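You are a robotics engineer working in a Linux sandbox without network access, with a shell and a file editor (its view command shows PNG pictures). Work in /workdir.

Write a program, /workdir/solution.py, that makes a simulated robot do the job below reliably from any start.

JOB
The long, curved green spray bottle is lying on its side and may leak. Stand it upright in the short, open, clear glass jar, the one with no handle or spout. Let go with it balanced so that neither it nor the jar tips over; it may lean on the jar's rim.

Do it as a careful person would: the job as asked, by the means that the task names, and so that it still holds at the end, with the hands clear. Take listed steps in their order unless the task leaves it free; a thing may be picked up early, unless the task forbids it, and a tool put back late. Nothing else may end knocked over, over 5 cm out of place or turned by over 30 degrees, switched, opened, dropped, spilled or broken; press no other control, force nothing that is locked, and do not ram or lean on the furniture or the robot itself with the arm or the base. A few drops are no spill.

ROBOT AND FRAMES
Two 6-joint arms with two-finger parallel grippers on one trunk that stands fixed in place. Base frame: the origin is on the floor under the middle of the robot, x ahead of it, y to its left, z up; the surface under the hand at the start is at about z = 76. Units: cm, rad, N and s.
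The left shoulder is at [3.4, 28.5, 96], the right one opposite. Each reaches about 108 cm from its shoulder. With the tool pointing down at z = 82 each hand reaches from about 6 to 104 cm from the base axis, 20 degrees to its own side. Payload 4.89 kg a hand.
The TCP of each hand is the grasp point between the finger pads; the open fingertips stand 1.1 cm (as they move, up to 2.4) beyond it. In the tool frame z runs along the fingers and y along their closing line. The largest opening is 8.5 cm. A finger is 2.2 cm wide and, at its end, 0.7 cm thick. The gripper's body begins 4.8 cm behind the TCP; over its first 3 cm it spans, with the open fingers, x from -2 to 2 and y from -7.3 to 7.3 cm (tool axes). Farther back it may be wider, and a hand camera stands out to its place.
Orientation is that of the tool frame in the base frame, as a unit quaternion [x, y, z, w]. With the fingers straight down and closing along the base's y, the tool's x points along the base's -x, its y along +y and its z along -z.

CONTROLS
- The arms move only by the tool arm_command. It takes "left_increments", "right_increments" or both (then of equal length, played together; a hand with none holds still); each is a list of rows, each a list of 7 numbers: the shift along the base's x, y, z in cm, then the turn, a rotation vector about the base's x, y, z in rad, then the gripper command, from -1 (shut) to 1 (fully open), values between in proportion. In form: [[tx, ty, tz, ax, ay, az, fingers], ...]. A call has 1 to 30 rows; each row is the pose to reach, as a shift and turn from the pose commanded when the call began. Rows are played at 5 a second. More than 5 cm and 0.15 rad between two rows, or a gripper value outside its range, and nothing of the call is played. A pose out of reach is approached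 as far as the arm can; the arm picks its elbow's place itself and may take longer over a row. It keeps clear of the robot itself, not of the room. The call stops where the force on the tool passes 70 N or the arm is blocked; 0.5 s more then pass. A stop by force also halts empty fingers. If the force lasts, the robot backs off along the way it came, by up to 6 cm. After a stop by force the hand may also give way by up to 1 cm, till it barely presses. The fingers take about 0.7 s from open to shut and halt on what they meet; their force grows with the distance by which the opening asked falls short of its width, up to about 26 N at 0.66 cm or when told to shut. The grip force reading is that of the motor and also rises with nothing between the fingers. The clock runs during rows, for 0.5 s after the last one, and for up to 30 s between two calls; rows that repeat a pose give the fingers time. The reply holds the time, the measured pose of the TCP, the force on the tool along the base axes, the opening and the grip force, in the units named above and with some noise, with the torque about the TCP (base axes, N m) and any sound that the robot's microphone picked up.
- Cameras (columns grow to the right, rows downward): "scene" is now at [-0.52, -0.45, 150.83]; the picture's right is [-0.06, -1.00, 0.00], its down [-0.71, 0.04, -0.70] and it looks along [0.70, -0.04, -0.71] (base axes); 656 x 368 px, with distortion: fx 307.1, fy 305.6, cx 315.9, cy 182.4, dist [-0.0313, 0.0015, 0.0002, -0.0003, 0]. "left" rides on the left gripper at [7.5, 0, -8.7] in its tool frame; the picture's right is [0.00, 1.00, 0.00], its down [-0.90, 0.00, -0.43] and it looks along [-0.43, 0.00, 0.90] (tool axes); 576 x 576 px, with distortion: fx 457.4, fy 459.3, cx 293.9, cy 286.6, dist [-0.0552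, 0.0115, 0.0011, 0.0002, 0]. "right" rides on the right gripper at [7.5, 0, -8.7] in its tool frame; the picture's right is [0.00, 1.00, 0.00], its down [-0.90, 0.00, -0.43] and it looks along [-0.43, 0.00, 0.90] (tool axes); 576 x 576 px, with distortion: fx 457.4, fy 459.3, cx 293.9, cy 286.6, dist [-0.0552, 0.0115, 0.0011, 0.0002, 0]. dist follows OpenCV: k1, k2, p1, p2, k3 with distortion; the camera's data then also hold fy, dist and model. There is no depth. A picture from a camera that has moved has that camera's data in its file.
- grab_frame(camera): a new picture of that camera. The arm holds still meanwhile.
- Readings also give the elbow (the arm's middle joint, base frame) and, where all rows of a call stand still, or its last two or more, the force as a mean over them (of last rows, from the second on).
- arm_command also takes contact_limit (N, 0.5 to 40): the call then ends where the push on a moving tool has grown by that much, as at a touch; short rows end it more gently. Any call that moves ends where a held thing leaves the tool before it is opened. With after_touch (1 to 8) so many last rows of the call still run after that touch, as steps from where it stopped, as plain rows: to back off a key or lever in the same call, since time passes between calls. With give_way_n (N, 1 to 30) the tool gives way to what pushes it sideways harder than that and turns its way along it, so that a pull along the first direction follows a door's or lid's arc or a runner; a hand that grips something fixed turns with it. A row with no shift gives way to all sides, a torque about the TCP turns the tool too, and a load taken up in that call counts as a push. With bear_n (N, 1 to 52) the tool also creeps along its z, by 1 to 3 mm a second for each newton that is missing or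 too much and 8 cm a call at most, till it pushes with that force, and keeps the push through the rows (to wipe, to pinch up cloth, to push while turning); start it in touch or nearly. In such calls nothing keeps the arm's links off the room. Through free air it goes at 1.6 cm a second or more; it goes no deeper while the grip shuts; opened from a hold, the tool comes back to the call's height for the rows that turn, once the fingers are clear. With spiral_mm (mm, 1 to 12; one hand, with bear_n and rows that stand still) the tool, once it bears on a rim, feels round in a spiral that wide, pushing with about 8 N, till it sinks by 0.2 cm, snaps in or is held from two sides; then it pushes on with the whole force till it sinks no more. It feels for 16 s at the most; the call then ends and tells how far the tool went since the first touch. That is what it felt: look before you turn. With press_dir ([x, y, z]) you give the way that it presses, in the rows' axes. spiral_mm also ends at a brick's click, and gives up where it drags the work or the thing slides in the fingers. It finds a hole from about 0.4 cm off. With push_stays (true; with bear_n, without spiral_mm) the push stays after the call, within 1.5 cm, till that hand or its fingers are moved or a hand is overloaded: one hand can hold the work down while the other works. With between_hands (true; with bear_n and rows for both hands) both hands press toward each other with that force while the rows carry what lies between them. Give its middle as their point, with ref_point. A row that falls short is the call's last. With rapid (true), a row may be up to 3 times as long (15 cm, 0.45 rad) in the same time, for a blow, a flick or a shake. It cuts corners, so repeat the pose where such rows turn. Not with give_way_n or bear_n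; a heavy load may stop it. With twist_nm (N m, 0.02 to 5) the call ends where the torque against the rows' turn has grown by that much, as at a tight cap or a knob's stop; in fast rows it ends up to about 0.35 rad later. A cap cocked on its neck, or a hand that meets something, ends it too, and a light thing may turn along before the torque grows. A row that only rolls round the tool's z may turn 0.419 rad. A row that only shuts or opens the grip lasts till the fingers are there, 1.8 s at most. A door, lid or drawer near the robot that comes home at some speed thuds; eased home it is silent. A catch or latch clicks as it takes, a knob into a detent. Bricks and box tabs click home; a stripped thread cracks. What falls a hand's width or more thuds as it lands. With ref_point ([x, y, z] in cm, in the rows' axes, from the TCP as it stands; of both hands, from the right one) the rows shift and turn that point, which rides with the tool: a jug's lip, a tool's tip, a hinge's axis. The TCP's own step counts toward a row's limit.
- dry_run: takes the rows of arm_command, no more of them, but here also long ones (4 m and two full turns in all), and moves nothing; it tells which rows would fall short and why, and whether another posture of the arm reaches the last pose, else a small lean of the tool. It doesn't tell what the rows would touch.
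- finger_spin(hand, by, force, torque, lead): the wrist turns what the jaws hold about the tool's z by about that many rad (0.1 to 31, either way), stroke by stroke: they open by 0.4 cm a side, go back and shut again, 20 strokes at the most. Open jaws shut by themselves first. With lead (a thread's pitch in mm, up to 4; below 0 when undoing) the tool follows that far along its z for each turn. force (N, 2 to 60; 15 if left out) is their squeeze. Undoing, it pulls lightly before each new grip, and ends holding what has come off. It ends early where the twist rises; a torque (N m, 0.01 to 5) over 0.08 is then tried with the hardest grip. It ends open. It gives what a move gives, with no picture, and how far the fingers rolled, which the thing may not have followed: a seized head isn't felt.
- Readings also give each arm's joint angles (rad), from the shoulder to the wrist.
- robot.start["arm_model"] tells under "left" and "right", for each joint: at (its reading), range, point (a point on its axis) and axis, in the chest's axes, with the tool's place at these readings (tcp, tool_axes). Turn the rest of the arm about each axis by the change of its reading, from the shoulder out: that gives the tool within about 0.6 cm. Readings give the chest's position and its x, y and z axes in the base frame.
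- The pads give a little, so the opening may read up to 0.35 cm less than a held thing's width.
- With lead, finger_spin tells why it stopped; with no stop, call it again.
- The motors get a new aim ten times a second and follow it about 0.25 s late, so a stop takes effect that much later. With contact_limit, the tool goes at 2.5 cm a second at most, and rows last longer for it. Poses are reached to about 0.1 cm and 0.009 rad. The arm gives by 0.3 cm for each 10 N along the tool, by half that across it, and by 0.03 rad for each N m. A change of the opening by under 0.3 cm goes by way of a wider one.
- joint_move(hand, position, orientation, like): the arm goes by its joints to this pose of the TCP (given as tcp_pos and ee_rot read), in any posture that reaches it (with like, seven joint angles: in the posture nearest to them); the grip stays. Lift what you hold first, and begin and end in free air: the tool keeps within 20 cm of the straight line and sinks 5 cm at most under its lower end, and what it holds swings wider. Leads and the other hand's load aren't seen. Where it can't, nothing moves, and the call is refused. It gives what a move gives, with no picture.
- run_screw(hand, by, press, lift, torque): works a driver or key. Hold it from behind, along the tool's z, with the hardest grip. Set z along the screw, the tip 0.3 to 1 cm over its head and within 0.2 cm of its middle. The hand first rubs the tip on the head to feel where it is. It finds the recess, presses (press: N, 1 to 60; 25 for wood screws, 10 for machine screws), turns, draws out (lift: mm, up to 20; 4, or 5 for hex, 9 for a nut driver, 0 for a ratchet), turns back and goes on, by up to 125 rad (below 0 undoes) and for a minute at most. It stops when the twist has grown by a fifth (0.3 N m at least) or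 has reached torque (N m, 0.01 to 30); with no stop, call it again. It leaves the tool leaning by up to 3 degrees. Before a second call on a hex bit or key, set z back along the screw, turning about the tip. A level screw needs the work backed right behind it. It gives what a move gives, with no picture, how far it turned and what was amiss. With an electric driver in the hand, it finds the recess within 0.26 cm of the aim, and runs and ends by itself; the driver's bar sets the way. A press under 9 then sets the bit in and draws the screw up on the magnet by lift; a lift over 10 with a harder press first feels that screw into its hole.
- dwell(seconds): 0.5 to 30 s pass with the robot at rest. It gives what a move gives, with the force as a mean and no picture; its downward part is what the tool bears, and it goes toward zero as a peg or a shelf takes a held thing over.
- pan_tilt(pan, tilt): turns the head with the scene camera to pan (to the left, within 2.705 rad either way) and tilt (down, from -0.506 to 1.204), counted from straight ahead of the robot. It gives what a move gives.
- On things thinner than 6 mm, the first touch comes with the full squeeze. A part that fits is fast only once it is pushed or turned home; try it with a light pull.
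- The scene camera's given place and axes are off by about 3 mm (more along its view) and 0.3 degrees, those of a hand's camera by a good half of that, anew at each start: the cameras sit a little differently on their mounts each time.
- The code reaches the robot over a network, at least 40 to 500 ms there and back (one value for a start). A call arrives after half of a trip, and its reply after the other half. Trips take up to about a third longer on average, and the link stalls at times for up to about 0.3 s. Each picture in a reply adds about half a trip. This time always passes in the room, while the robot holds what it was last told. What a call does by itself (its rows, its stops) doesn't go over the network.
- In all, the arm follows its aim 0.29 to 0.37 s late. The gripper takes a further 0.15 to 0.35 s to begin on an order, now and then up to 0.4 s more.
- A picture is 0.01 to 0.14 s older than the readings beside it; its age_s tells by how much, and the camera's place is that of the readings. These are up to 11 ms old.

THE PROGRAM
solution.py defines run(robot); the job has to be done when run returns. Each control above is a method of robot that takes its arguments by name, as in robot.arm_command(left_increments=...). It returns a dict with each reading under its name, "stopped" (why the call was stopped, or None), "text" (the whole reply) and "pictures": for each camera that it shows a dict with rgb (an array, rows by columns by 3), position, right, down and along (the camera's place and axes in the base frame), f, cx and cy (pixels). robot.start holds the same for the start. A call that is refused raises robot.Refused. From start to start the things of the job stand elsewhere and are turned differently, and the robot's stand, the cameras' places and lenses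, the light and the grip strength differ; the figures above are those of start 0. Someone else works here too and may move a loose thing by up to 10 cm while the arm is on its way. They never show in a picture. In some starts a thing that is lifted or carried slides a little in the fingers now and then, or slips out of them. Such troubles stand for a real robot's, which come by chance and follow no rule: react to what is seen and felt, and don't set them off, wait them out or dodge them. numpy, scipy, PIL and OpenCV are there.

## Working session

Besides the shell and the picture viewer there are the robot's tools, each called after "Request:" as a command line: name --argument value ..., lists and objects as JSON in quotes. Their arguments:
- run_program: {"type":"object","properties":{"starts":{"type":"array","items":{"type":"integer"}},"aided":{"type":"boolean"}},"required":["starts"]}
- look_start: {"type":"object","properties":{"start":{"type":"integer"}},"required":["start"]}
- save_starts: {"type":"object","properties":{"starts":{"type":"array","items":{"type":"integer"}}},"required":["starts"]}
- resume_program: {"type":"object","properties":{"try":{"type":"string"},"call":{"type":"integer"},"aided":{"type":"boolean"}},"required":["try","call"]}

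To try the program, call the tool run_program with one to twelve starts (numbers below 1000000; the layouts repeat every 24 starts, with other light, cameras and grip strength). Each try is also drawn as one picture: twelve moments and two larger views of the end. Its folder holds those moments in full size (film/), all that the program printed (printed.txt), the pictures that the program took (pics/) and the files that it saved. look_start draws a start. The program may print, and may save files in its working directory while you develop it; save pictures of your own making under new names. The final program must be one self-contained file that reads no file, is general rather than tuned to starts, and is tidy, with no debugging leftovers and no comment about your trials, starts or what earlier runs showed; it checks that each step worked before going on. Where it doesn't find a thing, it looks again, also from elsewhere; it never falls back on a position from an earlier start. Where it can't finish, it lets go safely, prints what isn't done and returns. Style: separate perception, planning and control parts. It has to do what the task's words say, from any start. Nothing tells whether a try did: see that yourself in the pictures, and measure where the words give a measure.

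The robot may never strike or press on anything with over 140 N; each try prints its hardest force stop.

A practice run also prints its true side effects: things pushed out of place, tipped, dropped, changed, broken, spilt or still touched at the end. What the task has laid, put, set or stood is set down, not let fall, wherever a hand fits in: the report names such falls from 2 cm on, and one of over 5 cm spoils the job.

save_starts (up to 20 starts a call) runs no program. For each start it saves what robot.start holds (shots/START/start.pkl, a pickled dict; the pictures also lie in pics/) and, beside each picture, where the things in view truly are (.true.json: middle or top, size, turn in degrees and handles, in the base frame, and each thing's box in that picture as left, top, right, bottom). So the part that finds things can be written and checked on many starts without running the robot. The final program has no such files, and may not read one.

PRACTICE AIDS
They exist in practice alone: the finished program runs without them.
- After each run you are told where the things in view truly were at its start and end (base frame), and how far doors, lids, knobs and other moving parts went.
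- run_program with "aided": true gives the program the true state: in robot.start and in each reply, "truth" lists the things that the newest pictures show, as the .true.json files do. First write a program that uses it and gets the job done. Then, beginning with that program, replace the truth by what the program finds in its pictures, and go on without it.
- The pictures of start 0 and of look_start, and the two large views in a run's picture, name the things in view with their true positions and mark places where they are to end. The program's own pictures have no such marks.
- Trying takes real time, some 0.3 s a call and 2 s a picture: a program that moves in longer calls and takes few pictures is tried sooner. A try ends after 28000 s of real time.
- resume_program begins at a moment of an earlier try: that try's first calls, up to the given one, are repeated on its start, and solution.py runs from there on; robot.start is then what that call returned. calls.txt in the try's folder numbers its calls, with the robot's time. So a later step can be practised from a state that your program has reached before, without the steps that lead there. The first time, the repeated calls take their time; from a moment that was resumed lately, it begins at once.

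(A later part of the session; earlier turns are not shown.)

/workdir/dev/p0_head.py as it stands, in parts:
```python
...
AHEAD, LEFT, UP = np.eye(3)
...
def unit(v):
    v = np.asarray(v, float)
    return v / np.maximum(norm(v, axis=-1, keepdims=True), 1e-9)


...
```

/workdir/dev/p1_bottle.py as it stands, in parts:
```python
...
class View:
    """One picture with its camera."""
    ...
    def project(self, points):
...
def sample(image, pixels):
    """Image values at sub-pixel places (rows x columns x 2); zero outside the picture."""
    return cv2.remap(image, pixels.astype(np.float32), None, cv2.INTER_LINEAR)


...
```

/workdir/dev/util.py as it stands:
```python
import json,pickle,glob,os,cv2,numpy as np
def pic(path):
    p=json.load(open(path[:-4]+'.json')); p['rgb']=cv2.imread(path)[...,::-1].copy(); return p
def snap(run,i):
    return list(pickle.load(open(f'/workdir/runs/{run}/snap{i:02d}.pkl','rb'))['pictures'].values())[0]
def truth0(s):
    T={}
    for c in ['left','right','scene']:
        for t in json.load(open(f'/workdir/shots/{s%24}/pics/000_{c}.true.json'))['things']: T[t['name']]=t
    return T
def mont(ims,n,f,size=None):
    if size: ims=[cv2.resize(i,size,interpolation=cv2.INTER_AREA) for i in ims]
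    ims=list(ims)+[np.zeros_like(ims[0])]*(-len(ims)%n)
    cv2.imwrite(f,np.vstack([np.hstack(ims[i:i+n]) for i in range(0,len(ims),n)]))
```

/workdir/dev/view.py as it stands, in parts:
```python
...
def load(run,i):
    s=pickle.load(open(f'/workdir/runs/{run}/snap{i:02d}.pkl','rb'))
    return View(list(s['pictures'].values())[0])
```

Request:
run_program --starts '[1,2,4,5,6,8,12,15,20,26,44,29]' --aided true

```text
start 1: the program ran to its end; ended at 44 s after 21 calls; force stops 0; side effects: none; picture: runs/005_start1/film.png
truly, at the start (base frame, cm): spray bottle middle [52.2, 16.2, 77.8], turned -22.0 degrees; glass jar middle [100.4, 0.8, 81.6], turned -90.0 degrees; spinner handle middle [78.5, -14.4, 77.2], turned 100.0 degrees; long spline bit middle [76.8, -32.2, 77.4], turned -102.0 degrees; long spline bit middle [78.3, -32.5, 77.4], turned -102.0 degrees; long hex bit middle [79.8, -32.7, 77.4], turned -102.0 degrees; spray trigger middle [43.0, 17.4, 77.4], turned to -0.0 degrees (shut 0.0, open 16.0); long hex bit middle [81.4, -33.1, 77.4], turned -102.0 degrees; worn sealing ring middle [79.2, -7.8, 76.9], turned -90.0 degrees; big ratchet middle [86.3, -24.4, 77.8], turned 177.0 degrees; reducer cover middle [79.6, -7.9, 76.6], turned -90.0 degrees; small ratchet middle [84.9, -19.6, 77.1], turned -164.0 degrees; long star bit middle [85.1, -33.9, 77.4], turned -102.0 degrees; bit case middle [85.6, -33.4, 77.0], turned -102.0 degrees; long star bit middle [86.7, -34.2, 77.4], turned -102.0 degrees; small socket middle [86.7, -13.1, 76.6], turned 100.0 degrees
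truly, at the end (base frame, cm): spray bottle middle [52.2, 16.2, 77.8], turned -22.0 degrees; glass jar middle [100.4, 0.8, 81.6], turned -90.0 degrees
truly, parts that move: spray trigger turns from 0 (shut) to 16 (open) degrees: -0 at the start, -0 to -0 on the way, -0 at the end; blender box lid turns from 0 (shut) to 150 (open) degrees: -0 at the start, -0 to -0 on the way, -0 at the end; small ratchet reverse lever turns from -25 (shut) to 25 (open) degrees: 25 at the start, 25 to 25 on the way, 25 at the end; small ratchet release button slides from 0 (shut) to 3 (open) mm: -0 at the start, -0 to -0 on the way, -0 at the end; big ratchet reverse lever turns from -25 (shut) to 25 (open) degrees: 25 at the start, 25 to 25 on the way, 25 at the end; champagne glass box lid turns from 0 (shut) to 150 (open) degrees: -0 at the start, -0 to -0 on the way, -0 at the end
right 5.5 [ 69.86 -26.04 121.97] [('spray bottle', [52.2, 16.2, 77.8]), ('glass jar', [100.4, 0.8, 81.6])]
right 8.0 [ 69.8   -8.13 122.09] [('spray bottle', [52.2, 16.2, 77.8]), ('glass jar', [100.4, 0.8, 81.6])]
right 10.8 [ 82.47 -13.24 120.33] [('spray bottle', [52.2, 16.2, 77.8]), ('glass jar', [100.4, 0.8, 81.6])]
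right 15.7 [ 93.03  -2.21 121.27] [('spray bottle', [52.2, 16.2, 77.8]), ('glass jar', [100.4, 0.8, 81.6])]
left 29.1 [ 69.99  26.14 121.96] [('spray bottle', [52.2, 16.2, 77.8]), ('glass jar', [100.4, 0.8, 81.6])]
left 31.8 [ 69.87   8.12 122.32] [('spray bottle', [52.2, 16.2, 77.8]), ('glass jar', [100.4, 0.8, 81.6])]
left 34.2 [ 80.41   5.77 121.37] [('spray bottle', [52.2, 16.2, 77.8]), ('glass jar', [100.4, 0.8, 81.6])]
left 37.0 [ 79.55  21.93 120.23] [('spray bottle', [52.2, 16.2, 77.8]), ('glass jar', [100.4, 0.8, 81.6])]
scene 43.3 [ -1.42   3.39 150.58] [('spray bottle', [52.2, 16.2, 77.8]), ('glass jar', [100.4, 0.8, 81.6])]

start 2: the program ran to its end; ended at 42 s after 20 calls; force stops 0; side effects: none; picture: runs/005_start2/film.png
truly, at the start (base frame, cm): spray bottle middle [46.6, 10.2, 77.8], turned 179.0 degrees; glass jar middle [97.2, -7.9, 81.7], turned -19.0 degrees; spray trigger middle [55.5, 12.4, 77.4], turned to -0.0 degrees (shut 0.0, open 16.0); long spline bit middle [66.8, -37.2, 77.4], turned -102.0 degrees; spinner handle middle [68.5, -19.4, 77.2], turned 100.0 degrees; blender box lid middle [96.5, -32.8, 105.1], turned to -0.0 degrees (shut 0.0, open 150.0); long spline bit middle [68.3, -37.5, 77.4], turned -102.0 degrees; long hex bit middle [69.8, -37.7, 77.4], turned -102.0 degrees; long hex bit middle [71.4, -38.1, 77.4], turned -102.0 degrees; jar lid middle [73.0, 30.0, 76.7], turned -90.0 degrees; big ratchet middle [76.3, -29.4, 77.8], turned 177.0 degrees; small ratchet middle [74.9, -24.6, 77.1], turned -164.0 degrees; long star bit middle [75.1, -38.9, 77.4], turned -102.0 degrees; long star bit middle [76.7, -39.2, 77.4], turned -102.0 degrees; worn sealing ring middle [69.2, -12.8, 76.9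], turned -90.0 degrees; bit case middle [75.6, -38.4, 77.0], turned -102.0 degrees
truly, at the end (base frame, cm): spray bottle middle [46.6, 10.2, 77.8], turned 179.0 degrees; glass jar middle [97.2, -7.9, 81.7], turned -19.0 degrees
truly, parts that move: spray trigger turns from 0 (shut) to 16 (open) degrees: -0 at the start, -0 to -0 on the way, -0 at the end; blender box lid turns from 0 (shut) to 150 (open) degrees: -0 at the start, -0 to -0 on the way, -0 at the end; small ratchet reverse lever turns from -25 (shut) to 25 (open) degrees: 25 at the start, 25 to 25 on the way, 25 at the end; champagne glass box lid turns from 0 (shut) to 150 (open) degrees: -0 at the start, -0 to -0 on the way, -0 at the end; big ratchet reverse lever turns from -25 (shut) to 25 (open) degrees: 25 at the start, 25 to 25 on the way, 25 at the end; big ratchet release button slides from 0 (shut) to 3 (open) mm: -0 at the start, -0 to -0 on the way, -0 at the end; small ratchet release button slides from 0 (shut) to 3 (open) mm: -0 at the start, -0 to -0 on the way, -0 at the end
right 5.8 [ 70.05 -26.04 122.02] [('spray bottle', [46.6, 10.2, 77.8]), ('glass jar', [97.2, -7.9, 81.7])]
right 8.2 [ 70.    -8.28 122.09] [('spray bottle', [46.6, 10.2, 77.8]), ('glass jar', [97.2, -7.9, 81.7])]
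right 11.0 [ 79.3  -22.07 120.41] [('spray bottle', [46.6, 10.2, 77.8]), ('glass jar', [97.2, -7.9, 81.7])]
right 15.1 [ 90.29 -11.09 121.39] [('spray bottle', [46.6, 10.2, 77.8]), ('glass jar', [97.2, -7.9, 81.7])]
left 26.9 [ 69.9   25.94 122.16] [('spray bottle', [46.6, 10.2, 77.8]), ('glass jar', [97.2, -7.9, 81.7])]
left 29.5 [ 69.97   7.89 122.07] [('spray bottle', [46.6, 10.2, 77.8]), ('glass jar', [97.2, -7.9, 81.7])]
left 32.1 [ 77.2   -2.81 121.52] [('spray bottle', [46.6, 10.2, 77.8]), ('glass jar', [97.2, -7.9, 81.7])]
left 35.0 [ 76.08  13.17 120.57] [('spray bottle', [46.6, 10.2, 77.8]), ('glass jar', [97.2, -7.9, 81.7])]
scene 41.6 [ -1.07   1.44 150.17] [('spray bottle', [46.6, 10.2, 77.8]), ('glass jar', [97.2, -7.9, 81.7])]

start 4: the program ran to its end; ended at 46 s after 20 calls; force stops 0; side effects: none; picture: runs/005_start4/film.png
truly, at the start (base frame, cm): spray bottle middle [39.7, -15.1, 77.8], turned -79.0 degrees; glass jar middle [95.4, -9.2, 81.6], turned -90.0 degrees; long spline bit middle [71.8, -42.2, 77.4], turned -102.0 degrees; long spline bit middle [73.3, -42.5, 77.4], turned -102.0 degrees; long hex bit middle [74.8, -42.7, 77.4], turned -102.0 degrees; long hex bit middle [76.4, -43.1, 77.4], turned -102.0 degrees; bit case catch middle [75.6, -60.5, 78.5], turned to -0.0 degrees (shut 0.0, open 25.0); bit case lid middle [78.1, -54.8, 77.2], turned to 180.0 degrees (shut 0.0, open 180.0); long star bit middle [80.1, -43.9, 77.4], turned -102.0 degrees; long star bit middle [81.7, -44.2, 77.4], turned -102.0 degrees; bit case middle [80.6, -43.4, 77.0], turned -102.0 degrees; short hex bit middle [83.1, -46.9, 77.4], turned -102.0 degrees; big ratchet middle [81.3, -34.4, 77.8], turned 177.0 degrees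; short hex bit middle [84.7, -47.2, 77.4], turned -102.0 degrees; short hex bit middle [84.4, -42.6, 77.4], turned -102.0 degrees; spinner handle middle [73.5, -24.4, 77.2], turned 100.0 degrees
truly, at the end (base frame, cm): spray bottle middle [39.7, -15.1, 77.8], turned -79.0 degrees; glass jar middle [95.4, -9.2, 81.6], turned -90.0 degrees
truly, parts that move: bit case catch turns from 0 (shut) to 25 (open) degrees: -0 at the start, -0 to -0 on the way, -0 at the end; bit case lid turns from 0 (shut) to 180 (open) degrees: 180 at the start, 180 to 180 on the way, 180 at the end; blender box lid turns from 0 (shut) to 150 (open) degrees: -0 at the start, -0 to -0 on the way, -0 at the end; small ratchet reverse lever turns from -25 (shut) to 25 (open) degrees: 25 at the start, 25 to 25 on the way, 25 at the end; small ratchet release button slides from 0 (shut) to 3 (open) mm: -0 at the start, -0 to -0 on the way, -0 at the end; champagne glass box lid turns from 0 (shut) to 150 (open) degrees: -0 at the start, -0 to -0 on the way, -0 at the end
right 8.1 [ 69.76 -26.17 121.95] [('spray bottle', [39.7, -15.1, 77.8]), ('glass jar', [95.4, -9.2, 81.6])]
right 10.8 [ 69.95  -8.12 122.22] [('spray bottle', [39.7, -15.1, 77.8]), ('glass jar', [95.4, -9.2, 81.6])]
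right 13.4 [ 77.15 -23.38 120.03] [('spray bottle', [39.7, -15.1, 77.8]), ('glass jar', [95.4, -9.2, 81.6])]
right 18.0 [ 88.34 -12.29 121.48] [('spray bottle', [39.7, -15.1, 77.8]), ('glass jar', [95.4, -9.2, 81.6])]
left 30.4 [ 69.86  26.11 122.12] [('spray bottle', [39.7, -15.1, 77.8]), ('glass jar', [95.4, -9.2, 81.6])]
left 33.2 [ 69.92   8.01 121.96] [('spray bottle', [39.7, -15.1, 77.8]), ('glass jar', [95.4, -9.2, 81.6])]
left 36.0 [ 75.34  -4.03 121.47] [('spray bottle', [39.7, -15.1, 77.8]), ('glass jar', [95.4, -9.2, 81.6])]
left 39.0 [ 74.27  11.73 120.42] [('spray bottle', [39.7, -15.1, 77.8]), ('glass jar', [95.4, -9.2, 81.6])]
scene 45.8 [ -0.31  -0.77 151.25] [('spray bottle', [39.7, -15.1, 77.8]), ('glass jar', [95.4, -9.2, 81.6])]

start 5: the program ran to its end; ended at 44 s after 21 calls; force stops 0; side effects: none; picture: runs/005_start5/film.png
truly, at the start (base frame, cm): spray bottle middle [40.8, 13.4, 77.8], turned 28.0 degrees; glass jar middle [91.8, -19.5, 81.6], turned 175.0 degrees; washing tray middle [64.0, 41.0, 80.5], turned -88.0 degrees; reducer body middle [64.7, -18.8, 78.3], turned -90.0 degrees; jar lid middle [68.0, 15.0, 76.7], turned -90.0 degrees; worn sealing ring middle [64.2, -27.8, 76.9], turned -90.0 degrees; spinner handle middle [63.5, -34.4, 77.2], turned 100.0 degrees; reducer cover middle [64.6, -27.9, 76.6], turned -90.0 degrees; twist lid middle [84.3, -7.5, 101.3], turned -60.0 degrees; sponge middle [80.0, 36.0, 77.6]; sheet of squared paper middle [70.2, -23.4, 76.0], its own corners [[59.9, -6.9, 76.0], [59.9, -39.9, 76.0], [80.5, -39.9, 76.0], [80.5, -6.9, 76.0]], 100% lying open; valve housing middle [75.7, -23.5, 79.3], turned -90.0 degrees; tar flake middle [71.8, -30.1, 76.1], turned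 -90.0 degrees; worn diaphragm middle [69.7, -9.9, 76.1], turned -90.0 degrees; small socket middle [71.7, -33.1, 76.6], turned 100.0 degrees; dial middle [89.0, 34.0, 80.8], turned to 0.0 degrees (shut 0.0, open 355.0)
truly, at the end (base frame, cm): spray bottle middle [40.8, 13.4, 77.8], turned 28.0 degrees; glass jar middle [91.8, -19.5, 81.6], turned 175.0 degrees
truly, parts that move: dial turns from 0 (shut) to 355 (open) degrees: 0 at the start, 0 to 0 on the way, 0 at the end; small ratchet reverse lever turns from -25 (shut) to 25 (open) degrees: 25 at the start, 25 to 25 on the way, 25 at the end; blender box lid turns from 0 (shut) to 150 (open) degrees: -0 at the start, -0 to -0 on the way, -0 at the end; champagne glass box lid turns from 0 (shut) to 150 (open) degrees: -0 at the start, -0 to -0 on the way, -0 at the end; small ratchet release button slides from 0 (shut) to 3 (open) mm: -0 at the start, -0 to -0 on the way, -0 at the end; ultrasonic bath power button slides from 0 (shut) to 2 (open) mm: -0 at the start, -0 to -0 on the way, -0 at the end
right 6.6 [ 70.08 -25.88 122.13] [('spray bottle', [40.8, 13.4, 77.8]), ('glass jar', [91.8, -19.5, 81.6])]
right 8.9 [ 69.93  -7.77 121.85] [('spray bottle', [40.8, 13.4, 77.8]), ('glass jar', [91.8, -19.5, 81.6])]
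right 11.9 [ 73.82 -33.42 120.32] [('spray bottle', [40.8, 13.4, 77.8]), ('glass jar', [91.8, -19.5, 81.6])]
right 15.4 [ 84.55 -22.32 121.3 ] [('spray bottle', [40.8, 13.4, 77.8]), ('glass jar', [91.8, -19.5, 81.6])]
left 26.2 [ 70.09  25.94 122.18] [('spray bottle', [40.8, 13.4, 77.8]), ('glass jar', [91.8, -19.5, 81.6])]
left 28.7 [ 70.1    8.09 122.09] [('spray bottle', [40.8, 13.4, 77.8]), ('glass jar', [91.8, -19.5, 81.6])]
left 31.8 [ 71.81 -14.38 121.29] [('spray bottle', [40.8, 13.4, 77.8]), ('glass jar', [91.8, -19.5, 81.6])]
left 35.2 [ 70.74   1.43 120.53] [('spray bottle', [40.8, 13.4, 77.8]), ('glass jar', [91.8, -19.5, 81.6])]
scene 43.3 [-1.3100e+00 -1.2000e-01  1.4966e+02] [('spray bottle', [40.8, 13.4, 77.8]), ('glass jar', [91.8, -19.5, 81.6])]

start 6: the program ran to its end; ended at 39 s after 20 calls; force stops 0; side effects: none; picture: runs/005_start6/film.png
truly, at the start (base frame, cm): spray bottle middle [54.8, -9.1, 77.8], turned 68.0 degrees; glass jar middle [100.4, -4.2, 81.6], turned -90.0 degrees; spray trigger middle [53.6, -18.3, 77.4], turned to -0.0 degrees (shut 0.0, open 16.0); long spline bit middle [76.8, -37.2, 77.4], turned -102.0 degrees; spinner handle middle [78.5, -19.4, 77.2], turned 100.0 degrees; long spline bit middle [78.3, -37.5, 77.4], turned -102.0 degrees; long hex bit middle [79.8, -37.7, 77.4], turned -102.0 degrees; long hex bit middle [81.4, -38.1, 77.4], turned -102.0 degrees; big ratchet middle [86.3, -29.4, 77.8], turned 177.0 degrees; small ratchet middle [84.9, -24.6, 77.1], turned -164.0 degrees; worn sealing ring middle [79.2, -12.8, 76.9], turned -90.0 degrees; long star bit middle [85.1, -38.9, 77.4], turned -102.0 degrees; reducer cover middle [79.6, -12.9, 76.6], turned -90.0 degrees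; bit case middle [85.6, -38.4, 77.0], turned -102.0 degrees; long star bit middle [86.7, -39.2, 77.4], turned -102.0 degrees; small ratchet reverse lever middle [88.8, -22.6, 77.4], turned to 25.0 degrees (shut -25.0, open 25.0)
truly, at the end (base frame, cm): spray bottle middle [54.8, -9.1, 77.8], turned 68.0 degrees; glass jar middle [100.4, -4.2, 81.6], turned -90.0 degrees
truly, parts that move: spray trigger turns from 0 (shut) to 16 (open) degrees: -0 at the start, -0 to -0 on the way, -0 at the end; small ratchet reverse lever turns from -25 (shut) to 25 (open) degrees: 25 at the start, 25 to 25 on the way, 25 at the end; blender box lid turns from 0 (shut) to 150 (open) degrees: -0 at the start, -0 to -0 on the way, -0 at the end; small ratchet release button slides from 0 (shut) to 3 (open) mm: -0 at the start, -0 to -0 on the way, -0 at the end; champagne glass box lid turns from 0 (shut) to 150 (open) degrees: -0 at the start, -0 to -0 on the way, -0 at the end; big ratchet reverse lever turns from -25 (shut) to 25 (open) degrees: 25 at the start, 25 to 25 on the way, 25 at the end
right 6.0 [ 70.1  -25.86 121.92] [('spray bottle', [54.8, -9.1, 77.8]), ('glass jar', [100.4, -4.2, 81.6])]
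right 8.0 [ 70.21  -7.62 122.08] [('spray bottle', [54.8, -9.1, 77.8]), ('glass jar', [100.4, -4.2, 81.6])]
right 11.1 [ 82.43 -18.25 120.4 ] [('spray bottle', [54.8, -9.1, 77.8]), ('glass jar', [100.4, -4.2, 81.6])]
right 14.7 [ 93.37  -6.96 121.29] [('spray bottle', [54.8, -9.1, 77.8]), ('glass jar', [100.4, -4.2, 81.6])]
left 26.2 [ 70.05  26.14 122.06] [('spray bottle', [54.8, -9.1, 77.8]), ('glass jar', [100.4, -4.2, 81.6])]
left 28.4 [ 69.82   7.97 122.13] [('spray bottle', [54.8, -9.1, 77.8]), ('glass jar', [100.4, -4.2, 81.6])]
left 30.4 [ 80.43   0.56 121.2 ] [('spray bottle', [54.8, -9.1, 77.8]), ('glass jar', [100.4, -4.2, 81.6])]
left 32.9 [ 79.52  16.85 120.42] [('spray bottle', [54.8, -9.1, 77.8]), ('glass jar', [100.4, -4.2, 81.6])]
scene 39.1 [ -1.32  -3.81 151.06] [('spray bottle', [54.8, -9.1, 77.8]), ('glass jar', [100.4, -4.2, 81.6])]

start 8: the program ran to its end; ended at 44 s after 20 calls; force stops 0; side effects: none; picture: runs/005_start8/film.png
truly, at the start (base frame, cm): spray bottle middle [43.0, 19.8, 77.8], turned 91.0 degrees; glass jar middle [95.4, -4.2, 81.6], turned -90.0 degrees; spinner handle middle [73.5, -19.4, 77.2], turned 100.0 degrees; washing tray middle [74.0, 56.0, 80.5], turned -88.0 degrees; worn sealing ring middle [74.2, -12.8, 76.9], turned -90.0 degrees; reducer cover middle [74.6, -12.9, 76.6], turned -90.0 degrees; reducer body middle [74.7, -3.8, 78.3], turned -90.0 degrees; jar lid middle [78.0, 30.0, 76.7], turned -90.0 degrees; small ratchet middle [79.9, -24.6, 77.1], turned -164.0 degrees; long spline bit middle [71.8, -37.2, 77.4], turned -102.0 degrees; big ratchet middle [81.3, -29.4, 77.8], turned 177.0 degrees; small socket middle [81.7, -18.1, 76.6], turned 100.0 degrees; long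 spline bit middle [73.3, -37.5, 77.4], turned -102.0 degrees; long hex bit middle [74.8, -37.7, 77.4], turned -102.0 degrees; sheet of squared paper middle [80.2, -8.4, 76.0], its own corners [[69.9, 8.1, 76.0], [69.9, -24.9, 76.0], [90.5, -24.9, 76.0], [90.5, 8.1, 76.0]], 100% lying open; small ratchet reverse lever middle [83.8, -22.6, 77.4], turned to 25.0 degrees (shut -25.0, open 25.0)
truly, at the end (base frame, cm): spray bottle middle [43.0, 19.8, 77.8], turned 91.0 degrees; glass jar middle [95.4, -4.2, 81.6], turned -90.0 degrees
truly, parts that move: small ratchet reverse lever turns from -25 (shut) to 25 (open) degrees: 25 at the start, 25 to 25 on the way, 25 at the end; small ratchet release button slides from 0 (shut) to 3 (open) mm: -0 at the start, -0 to -0 on the way, -0 at the end; blender box lid turns from 0 (shut) to 150 (open) degrees: -0 at the start, -0 to -0 on the way, -0 at the end; big ratchet reverse lever turns from -25 (shut) to 25 (open) degrees: 25 at the start, 25 to 25 on the way, 25 at the end; big ratchet release button slides from 0 (shut) to 3 (open) mm: -0 at the start, -0 to -0 on the way, -0 at the end; champagne glass box lid turns from 0 (shut) to 150 (open) degrees: -0 at the start, -0 to -0 on the way, -0 at the end
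right 5.5 [ 70.19 -26.2  122.  ] [('spray bottle', [43.0, 19.8, 77.8]), ('glass jar', [95.4, -4.2, 81.6])]
right 8.2 [ 70.    -8.   121.91] [('spray bottle', [43.0, 19.8, 77.8]), ('glass jar', [95.4, -4.2, 81.6])]
right 10.9 [ 77.6  -18.2  120.52] [('spray bottle', [43.0, 19.8, 77.8]), ('glass jar', [95.4, -4.2, 81.6])]
right 15.3 [ 88.47  -7.26 121.37] [('spray bottle', [43.0, 19.8, 77.8]), ('glass jar', [95.4, -4.2, 81.6])]
left 27.5 [ 69.91  25.89 122.19] [('spray bottle', [43.0, 19.8, 77.8]), ('glass jar', [95.4, -4.2, 81.6])]
left 30.5 [ 70.07   8.01 122.09] [('spray bottle', [43.0, 19.8, 77.8]), ('glass jar', [95.4, -4.2, 81.6])]
left 33.3 [ 75.41   0.92 121.41] [('spray bottle', [43.0, 19.8, 77.8]), ('glass jar', [95.4, -4.2, 81.6])]
left 36.5 [ 74.29  16.87 120.45] [('spray bottle', [43.0, 19.8, 77.8]), ('glass jar', [95.4, -4.2, 81.6])]
scene 43.0 [ -1.7    2.79 149.87] [('spray bottle', [43.0, 19.8, 77.8]), ('glass jar', [95.4, -4.2, 81.6])]

start 12: the program ran to its end; ended at 43 s after 20 calls; force stops 0; side effects: none; picture: runs/005_start12/film.png
truly, at the start (base frame, cm): spray bottle middle [54.7, 8.7, 77.8], turned 122.0 degrees; glass jar middle [90.4, -14.2, 81.6], turned -90.0 degrees; spinner handle middle [68.5, -29.4, 77.2], turned 100.0 degrees; spray trigger middle [61.4, 2.4, 77.4], turned to -0.0 degrees (shut 0.0, open 16.0); worn sealing ring middle [69.2, -22.8, 76.9], turned -90.0 degrees; twist lid middle [89.3, -2.5, 101.3], turned -60.0 degrees; reducer cover middle [69.6, -22.9, 76.6], turned -90.0 degrees; reducer body middle [69.7, -13.8, 78.3], turned -90.0 degrees; jar lid middle [73.0, 20.0, 76.7], turned -90.0 degrees
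truly, at the end (base frame, cm): spray bottle middle [54.7, 8.7, 77.8], turned 122.0 degrees; glass jar middle [90.4, -14.2, 81.6], turned -90.0 degrees
truly, parts that move: spray trigger turns from 0 (shut) to 16 (open) degrees: -0 at the start, -0 to -0 on the way, -0 at the end; blender box lid turns from 0 (shut) to 150 (open) degrees: -0 at the start, -0 to -0 on the way, -0 at the end; champagne glass box lid turns from 0 (shut) to 150 (open) degrees: -0 at the start, -0 to -0 on the way, -0 at the end; small ratchet release button slides from 0 (shut) to 3 (open) mm: -0 at the start, -0 to -0 on the way, -0 at the end; small ratchet reverse lever turns from -25 (shut) to 25 (open) degrees: 25 at the start, 25 to 25 on the way, 25 at the end; dial turns from 0 (shut) to 355 (open) degrees: 0 at the start, 0 to 0 on the way, 0 at the end
right 7.2 [ 70.02 -26.16 122.  ] [('spray bottle', [54.7, 8.7, 77.8]), ('glass jar', [90.4, -14.2, 81.6])]
right 9.7 [ 69.87  -8.17 122.09] [('spray bottle', [54.7, 8.7, 77.8]), ('glass jar', [90.4, -14.2, 81.6])]
right 12.3 [ 72.52 -28.37 120.15] [('spray bottle', [54.7, 8.7, 77.8]), ('glass jar', [90.4, -14.2, 81.6])]
right 16.0 [ 83.42 -17.31 121.41] [('spray bottle', [54.7, 8.7, 77.8]), ('glass jar', [90.4, -14.2, 81.6])]
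left 27.0 [ 69.92  26.04 122.05] [('spray bottle', [54.7, 8.7, 77.8]), ('glass jar', [90.4, -14.2, 81.6])]
left 29.8 [ 70.02   7.92 122.03] [('spray bottle', [54.7, 8.7, 77.8]), ('glass jar', [90.4, -14.2, 81.6])]
left 32.4 [ 70.17  -9.04 121.39] [('spray bottle', [54.7, 8.7, 77.8]), ('glass jar', [90.4, -14.2, 81.6])]
left 35.3 [ 69.48   6.85 120.5 ] [('spray bottle', [54.7, 8.7, 77.8]), ('glass jar', [90.4, -14.2, 81.6])]
scene 42.2 [ -1.06  -1.21 150.11] [('spray bottle', [54.7, 8.7, 77.8]), ('glass jar', [90.4, -14.2, 81.6])]

start 15: the program ran to its end; ended at 41 s after 21 calls; force stops 0; side effects: none; picture: runs/005_start15/film.png
truly, at the start (base frame, cm): spray bottle middle [56.4, -6.7, 77.8], turned -53.0 degrees; glass jar middle [100.5, 5.8, 81.6], turned -90.0 degrees; spray trigger middle [49.1, -1.0, 77.4], turned to -0.0 degrees (shut 0.0, open 16.0)
truly, at the end (base frame, cm): spray bottle middle [56.4, -6.7, 77.8], turned -53.0 degrees; glass jar middle [100.5, 5.8, 81.6], turned -90.0 degrees
truly, parts that move: spray trigger turns from 0 (shut) to 16 (open) degrees: -0 at the start, -0 to -0 on the way, -0 at the end; blender box lid turns from 0 (shut) to 150 (open) degrees: -0 at the start, -0 to -0 on the way, -0 at the end; small ratchet reverse lever turns from -25 (shut) to 25 (open) degrees: 25 at the start, 25 to 25 on the way, 25 at the end; small ratchet drive turns from 0 (shut) to 360 (open) degrees: 0 at the start, 0 to 0 on the way, 0 at the end; small ratchet release button slides from 0 (shut) to 3 (open) mm: -0 at the start, -0 to -0 on the way, -0 at the end; champagne glass box lid turns from 0 (shut) to 150 (open) degrees: -0 at the start, -0 to -0 on the way, -0 at the end; big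 ratchet reverse lever turns from -25 (shut) to 25 (open) degrees: 25 at the start, 25 to 25 on the way, 25 at the end
right 6.5 [ 70.13 -25.94 121.91] [('spray bottle', [56.4, -6.7, 77.8]), ('glass jar', [100.5, 5.8, 81.6])]
right 8.7 [ 70.37  -7.86 122.25] [('spray bottle', [56.4, -6.7, 77.8]), ('glass jar', [100.5, 5.8, 81.6])]
right 11.8 [ 82.62  -8.12 120.27] [('spray bottle', [56.4, -6.7, 77.8]), ('glass jar', [100.5, 5.8, 81.6])]
right 15.7 [ 93.54   2.9  121.2 ] [('spray bottle', [56.4, -6.7, 77.8]), ('glass jar', [100.5, 5.8, 81.6])]
left 28.9 [ 70.01  26.11 122.14] [('spray bottle', [56.4, -6.7, 77.8]), ('glass jar', [100.5, 5.8, 81.6])]
left 31.3 [ 70.02   7.82 122.1 ] [('spray bottle', [56.4, -6.7, 77.8]), ('glass jar', [100.5, 5.8, 81.6])]
left 33.0 [ 80.67  10.88 121.24] [('spray bottle', [56.4, -6.7, 77.8]), ('glass jar', [100.5, 5.8, 81.6])]
left 35.5 [ 79.39  26.73 120.45] [('spray bottle', [56.4, -6.7, 77.8]), ('glass jar', [100.5, 5.8, 81.6])]
scene 41.3 [ -0.57  -2.73 151.58] [('spray bottle', [56.4, -6.7, 77.8]), ('glass jar', [100.5, 5.8, 81.6])]

start 20: the program ran to its end; ended at 48 s after 20 calls; force stops 0; side effects: none; picture: runs/005_start20/film.png
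truly, at the start (base frame, cm): spray bottle middle [48.7, 0.9, 77.8], turned 120.0 degrees; glass jar middle [101.6, -3.9, 81.7], turned 61.0 degrees; spray trigger middle [55.2, -5.7, 77.4], turned to -0.0 degrees (shut 0.0, open 16.0); spinner handle middle [73.5, -14.4, 77.2], turned 100.0 degrees; long spline bit middle [71.8, -32.2, 77.4], turned -102.0 degrees; long spline bit middle [73.3, -32.5, 77.4], turned -102.0 degrees; long hex bit middle [74.8, -32.7, 77.4], turned -102.0 degrees; worn sealing ring middle [74.2, -7.8, 76.9], turned -90.0 degrees; reducer cover middle [74.6, -7.9, 76.6], turned -90.0 degrees; reducer body middle [74.7, 1.2, 78.3], turned -90.0 degrees; twist lid middle [94.4, 12.5, 101.3], turned -60.0 degrees; long hex bit middle [76.4, -33.1, 77.4], turned -102.0 degrees; small ratchet middle [79.9, -19.6, 77.1], turned -164.0 degrees; big ratchet middle [81.3, -24.4, 77.8], turned 177.0 degrees; worn diaphragm middle [79.7, 10.1, 76.1], turned -90.0 degrees; blue-striped spanner middle [80.8, 15.1, 76.3], turned -90.0 degrees
truly, at the end (base frame, cm): spray bottle middle [48.7, 0.9, 77.8], turned 120.0 degrees; glass jar middle [101.6, -3.9, 81.7], turned 61.0 degrees
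truly, parts that move: spray trigger turns from 0 (shut) to 16 (open) degrees: -0 at the start, -0 to -0 on the way, -0 at the end; blender box lid turns from 0 (shut) to 150 (open) degrees: -0 at the start, -0 to -0 on the way, -0 at the end; big ratchet reverse lever turns from -25 (shut) to 25 (open) degrees: 25 at the start, 25 to 25 on the way, 25 at the end; small ratchet reverse lever turns from -25 (shut) to 25 (open) degrees: 25 at the start, 25 to 25 on the way, 25 at the end; small ratchet release button slides from 0 (shut) to 3 (open) mm: -0 at the start, -0 to -0 on the way, -0 at the end; champagne glass box lid turns from 0 (shut) to 150 (open) degrees: -0 at the start, -0 to -0 on the way, -0 at the end; big ratchet release button slides from 0 (shut) to 3 (open) mm: -0 at the start, -0 to -0 on the way, -0 at the end
right 7.2 [ 69.85 -26.2  121.94] [('spray bottle', [48.7, 0.9, 77.8]), ('glass jar', [101.6, -3.9, 81.7])]
right 10.0 [ 69.89  -8.2  122.04] [('spray bottle', [48.7, 0.9, 77.8]), ('glass jar', [101.6, -3.9, 81.7])]
right 13.4 [ 83.47 -18.06 120.53] [('spray bottle', [48.7, 0.9, 77.8]), ('glass jar', [101.6, -3.9, 81.7])]
right 18.0 [ 94.38  -7.07 121.45] [('spray bottle', [48.7, 0.9, 77.8]), ('glass jar', [101.6, -3.9, 81.7])]
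left 30.7 [ 69.93  25.96 122.09] [('spray bottle', [48.7, 0.9, 77.8]), ('glass jar', [101.6, -3.9, 81.7])]
left 33.7 [ 69.85   8.02 122.09] [('spray bottle', [48.7, 0.9, 77.8]), ('glass jar', [101.6, -3.9, 81.7])]
left 36.8 [ 81.65   1.15 121.59] [('spray bottle', [48.7, 0.9, 77.8]), ('glass jar', [101.6, -3.9, 81.7])]
left 40.0 [ 80.43  17.09 120.57] [('spray bottle', [48.7, 0.9, 77.8]), ('glass jar', [101.6, -3.9, 81.7])]
scene 47.0 [ -0.75   1.72 150.73] [('spray bottle', [48.7, 0.9, 77.8]), ('glass jar', [101.6, -3.9, 81.7])]

start 26: the program ran to its end; ended at 40 s after 20 calls; force stops 0; side effects: none; picture: runs/005_start26/film.png
truly, at the start (base frame, cm): spray bottle middle [46.6, 10.2, 77.8], turned 179.0 degrees; glass jar middle [97.2, -7.9, 81.7], turned -19.0 degrees; spinner handle middle [68.5, -19.4, 77.2], turned 100.0 degrees; worn sealing ring middle [69.2, -12.8, 76.9], turned -90.0 degrees; reducer cover middle [69.6, -12.9, 76.6], turned -90.0 degrees; spray trigger middle [55.5, 12.4, 77.4], turned to -0.0 degrees (shut 0.0, open 16.0); small ratchet middle [74.9, -24.6, 77.1], turned -164.0 degrees; reducer body middle [69.7, -3.8, 78.3], turned -90.0 degrees; small socket middle [76.7, -18.1, 76.6], turned 100.0 degrees; big ratchet middle [76.3, -29.4, 77.8], turned 177.0 degrees; small ratchet reverse lever middle [78.8, -22.6, 77.4], turned to 25.0 degrees (shut -25.0, open 25.0); tar flake middle [76.8, -15.1, 76.1], turned -90.0 degrees; small ratchet release button middle [80.4, -22.3, 77.5], slid to -0.0 (shut 0.0, open 0.3); sheet of squared paper middle [75.2, -8.4, 76.0], its own corners [[64.9, 8.1, 76.0], [64.9, -24.9, 76.0], [85.5, -24.9, 76.0], [85.5, 8.1, 76.0]], 100% lying open; long spline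 bit middle [66.8, -37.2, 77.4], turned -102.0 degrees; blender box lid middle [96.5, -32.8, 105.1], turned to -0.0 degrees (shut 0.0, open 150.0)
truly, at the end (base frame, cm): spray bottle middle [46.6, 10.2, 77.8], turned 179.0 degrees; glass jar middle [97.2, -7.9, 81.7], turned -19.0 degrees
truly, parts that move: spray trigger turns from 0 (shut) to 16 (open) degrees: -0 at the start, -0 to -0 on the way, -0 at the end; small ratchet reverse lever turns from -25 (shut) to 25 (open) degrees: 25 at the start, 25 to 25 on the way, 25 at the end; small ratchet release button slides from 0 (shut) to 3 (open) mm: -0 at the start, -0 to -0 on the way, -0 at the end; blender box lid turns from 0 (shut) to 150 (open) degrees: -0 at the start, -0 to -0 on the way, -0 at the end; champagne glass box lid turns from 0 (shut) to 150 (open) degrees: -0 at the start, -0 to -0 on the way, -0 at the end; big ratchet reverse lever turns from -25 (shut) to 25 (open) degrees: 25 at the start, 25 to 25 on the way, 25 at the end; big ratchet release button slides from 0 (shut) to 3 (open) mm: -0 at the start, -0 to -0 on the way, -0 at the end
right 5.7 [ 69.9  -25.83 121.97] [('spray bottle', [46.6, 10.2, 77.8]), ('glass jar', [97.2, -7.9, 81.7])]
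right 8.2 [ 69.64  -8.12 122.  ] [('spray bottle', [46.6, 10.2, 77.8]), ('glass jar', [97.2, -7.9, 81.7])]
right 10.8 [ 79.07 -21.91 120.54] [('spray bottle', [46.6, 10.2, 77.8]), ('glass jar', [97.2, -7.9, 81.7])]
right 14.3 [ 90.12 -10.8  121.41] [('spray bottle', [46.6, 10.2, 77.8]), ('glass jar', [97.2, -7.9, 81.7])]
left 25.9 [ 69.96  26.04 122.19] [('spray bottle', [46.6, 10.2, 77.8]), ('glass jar', [97.2, -7.9, 81.7])]
left 28.5 [ 69.94   8.04 122.04] [('spray bottle', [46.6, 10.2, 77.8]), ('glass jar', [97.2, -7.9, 81.7])]
left 31.0 [ 77.21  -2.71 121.62] [('spray bottle', [46.6, 10.2, 77.8]), ('glass jar', [97.2, -7.9, 81.7])]
left 33.7 [ 76.2   13.02 120.41] [('spray bottle', [46.6, 10.2, 77.8]), ('glass jar', [97.2, -7.9, 81.7])]
scene 40.1 [ -1.49   3.54 150.6 ] [('spray bottle', [46.6, 10.2, 77.8]), ('glass jar', [97.2, -7.9, 81.7])]

start 44: the program ran to its end; ended at 40 s after 20 calls; force stops 0; side effects: none; picture: runs/005_start44/film.png
truly, at the start (base frame, cm): spray bottle middle [48.7, 0.9, 77.8], turned 120.0 degrees; glass jar middle [101.6, -3.9, 81.7], turned 61.0 degrees; twist lid middle [94.4, 12.5, 101.3], turned -60.0 degrees; jar lid middle [78.0, 35.0, 76.7], turned -90.0 degrees; spray trigger middle [55.2, -5.7, 77.4], turned to -0.0 degrees (shut 0.0, open 16.0); spinner handle middle [73.5, -14.4, 77.2], turned 100.0 degrees; blue-striped spanner middle [80.8, 15.1, 76.3], turned -90.0 degrees; long spline bit middle [71.8, -32.2, 77.4], turned -102.0 degrees; worn diaphragm middle [79.7, 10.1, 76.1], turned -90.0 degrees; long spline bit middle [73.3, -32.5, 77.4], turned -102.0 degrees; juice bottle middle [94.4, 12.5, 88.8], turned -60.0 degrees
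truly, at the end (base frame, cm): spray bottle middle [48.7, 0.9, 77.8], turned 120.0 degrees; glass jar middle [101.6, -3.9, 81.7], turned 61.0 degrees
truly, parts that move: spray trigger turns from 0 (shut) to 16 (open) degrees: -0 at the start, -0 to -0 on the way, -0 at the end; blender box lid turns from 0 (shut) to 150 (open) degrees: -0 at the start, -0 to -0 on the way, -0 at the end; big ratchet reverse lever turns from -25 (shut) to 25 (open) degrees: 25 at the start, 25 to 25 on the way, 25 at the end; small ratchet reverse lever turns from -25 (shut) to 25 (open) degrees: 25 at the start, 25 to 25 on the way, 25 at the end; big ratchet release button slides from 0 (shut) to 3 (open) mm: -0 at the start, -0 to -0 on the way, -0 at the end; small ratchet release button slides from 0 (shut) to 3 (open) mm: -0 at the start, -0 to -0 on the way, -0 at the end; champagne glass box lid turns from 0 (shut) to 150 (open) degrees: -0 at the start, -0 to -0 on the way, -0 at the end
right 6.5 [ 69.75 -26.09 122.05] [('spray bottle', [48.7, 0.9, 77.8]), ('glass jar', [101.6, -3.9, 81.7])]
right 8.6 [ 69.86  -7.97 122.02] [('spray bottle', [48.7, 0.9, 77.8]), ('glass jar', [101.6, -3.9, 81.7])]
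right 11.6 [ 83.5  -17.99 120.38] [('spray bottle', [48.7, 0.9, 77.8]), ('glass jar', [101.6, -3.9, 81.7])]
right 15.4 [ 94.3   -6.91 121.57] [('spray bottle', [48.7, 0.9, 77.8]), ('glass jar', [101.6, -3.9, 81.7])]
left 27.2 [ 69.9   25.99 122.03] [('spray bottle', [48.7, 0.9, 77.8]), ('glass jar', [101.6, -3.9, 81.7])]
left 29.5 [ 69.79   8.03 122.09] [('spray bottle', [48.7, 0.9, 77.8]), ('glass jar', [101.6, -3.9, 81.7])]
left 31.5 [ 81.76   1.24 121.42] [('spray bottle', [48.7, 0.9, 77.8]), ('glass jar', [101.6, -3.9, 81.7])]
left 34.0 [ 80.57  17.07 120.59] [('spray bottle', [48.7, 0.9, 77.8]), ('glass jar', [101.6, -3.9, 81.7])]
scene 40.2 [ -1.3   -2.86 150.42] [('spray bottle', [48.7, 0.9, 77.8]), ('glass jar', [101.6, -3.9, 81.7])]

start 29: the program ran to its end; ended at 54 s after 21 calls; force stops 0; side effects: none; picture: runs/005_start29/film.png
truly, at the start (base frame, cm): spray bottle middle [40.8, 13.4, 77.8], turned 28.0 degrees; glass jar middle [91.8, -19.5, 81.6], turned 175.0 degrees; blender box lid middle [91.5, -47.8, 105.1], turned to -0.0 degrees (shut 0.0, open 150.0); jar lid middle [68.0, 15.0, 76.7], turned -90.0 degrees; big ratchet middle [71.3, -44.4, 77.8], turned 177.0 degrees; small ratchet middle [69.9, -39.6, 77.1], turned -164.0 degrees; spinner handle middle [63.5, -34.4, 77.2], turned 100.0 degrees; small ratchet reverse lever middle [73.8, -37.6, 77.4], turned to 25.0 degrees (shut -25.0, open 25.0); small ratchet release button middle [75.4, -37.3, 77.5], slid to -0.0 (shut 0.0, open 0.3); small socket middle [71.7, -33.1, 76.6], turned 100.0 degrees; star bit socket middle [76.2, -40.1, 76.9], turned -164.0 degrees; blender box middle [92.0, -47.9, 90.5], turned -92.0 degrees; worn sealing ring middle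 [64.2, -27.8, 76.9], turned -90.0 degrees; big ratchet reverse lever middle [79.4, -43.5, 78.2], turned to 25.0 degrees (shut -25.0, open 25.0); reducer cover middle [64.6, -27.9, 76.6], turned -90.0 degrees; tar flake middle [71.8, -30.1, 76.1], turned -90.0 degrees
truly, at the end (base frame, cm): spray bottle middle [40.8, 13.4, 77.8], turned 28.0 degrees; glass jar middle [91.8, -19.5, 81.6], turned 175.0 degrees
truly, parts that move: blender box lid turns from 0 (shut) to 150 (open) degrees: -0 at the start, -0 to -0 on the way, -0 at the end; small ratchet reverse lever turns from -25 (shut) to 25 (open) degrees: 25 at the start, 25 to 25 on the way, 25 at the end; small ratchet release button slides from 0 (shut) to 3 (open) mm: -0 at the start, -0 to -0 on the way, -0 at the end; big ratchet reverse lever turns from -25 (shut) to 25 (open) degrees: 25 at the start, 25 to 25 on the way, 25 at the end; champagne glass box lid turns from 0 (shut) to 150 (open) degrees: -0 at the start, -0 to -0 on the way, -0 at the end; dial turns from 0 (shut) to 355 (open) degrees: 0 at the start, 0 to 0 on the way, 0 at the end; ultrasonic bath power button slides from 0 (shut) to 2 (open) mm: -0 at the start, -0 to -0 on the way, -0 at the end
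right 7.0 [ 69.98 -26.01 122.27] [('spray bottle', [40.8, 13.4, 77.8]), ('glass jar', [91.8, -19.5, 81.6])]
right 10.9 [ 70.14  -8.29 121.94] [('spray bottle', [40.8, 13.4, 77.8]), ('glass jar', [91.8, -19.5, 81.6])]
right 15.3 [ 74.06 -33.57 120.14] [('spray bottle', [40.8, 13.4, 77.8]), ('glass jar', [91.8, -19.5, 81.6])]
right 21.1 [ 84.91 -22.71 121.32] [('spray bottle', [40.8, 13.4, 77.8]), ('glass jar', [91.8, -19.5, 81.6])]
left 33.2 [ 69.89  25.81 122.01] [('spray bottle', [40.8, 13.4, 77.8]), ('glass jar', [91.8, -19.5, 81.6])]
left 36.5 [ 69.87   8.13 121.92] [('spray bottle', [40.8, 13.4, 77.8]), ('glass jar', [91.8, -19.5, 81.6])]
left 40.2 [ 71.64 -14.74 121.61] [('spray bottle', [40.8, 13.4, 77.8]), ('glass jar', [91.8, -19.5, 81.6])]
left 44.3 [ 70.93   1.59 120.3 ] [('spray bottle', [40.8, 13.4, 77.8]), ('glass jar', [91.8, -19.5, 81.6])]
scene 53.4 [ -1.44  -2.18 149.91] [('spray bottle', [40.8, 13.4, 77.8]), ('glass jar', [91.8, -19.5, 81.6])]
```

```bash
cd /workdir/dev; cat > jd.py <<'E'
exec(open('p0_head.py').read()+open('p1_bottle.py').read())
from util import *
np.set_printoptions(precision=2,suppress=True,linewidth=170)
def data(run):
    L=pickle.load(open(f'../runs/{run}/log.pkl','rb')); out=[]
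    for p in L:
        p['rgb']=cv2.imdecode(p['rgb'],1); v=View(p); v.raw=p['rgb']; v.cam=p['cam']; v.p=p; out.append(v)
    jar=[np.array(t['centre']) for p in L for t in p['truth'] or [] if t['name']=='glass jar']
    return out,(np.r_[jar[-1][:2],76.] if jar else None)
RUNS=[f'005_start{s}' for s in [1, 2, 4, 5, 6, 8, 12, 15, 20, 26, 44, 29]]
def crop(v,jar,n=250,span=9):
    c=jar+[0,0,6]; a=unit(c-v.eye); r=unit(np.cross(a,UP)); d=np.cross(a,r)
    g=np.linspace(-span,span,n); P=c+g[None,:,None]*r+g[:,None,None]*d
    return sample(v.raw,v.project(P))[...,::-1].copy()
E
cat > t6.py <<'E'
exec(open('jd.py').read())
D=[data(r) for r in RUNS]
ims=[]
for k in (1,3,8,10):
    ims+=[crop(D[k][0][i],D[k][1]) for i in (0,2,3,4,6,7)]
ims+=[np.clip(1.5*np.mean([crop(V[i],j) for V,j in D],0),0,255).astype(np.uint8) for i in (0,2,3,4,6,7)]
mont(ims,6,'../pics/a.png')
E
python3 t6.py
```

```text
(no output)
```

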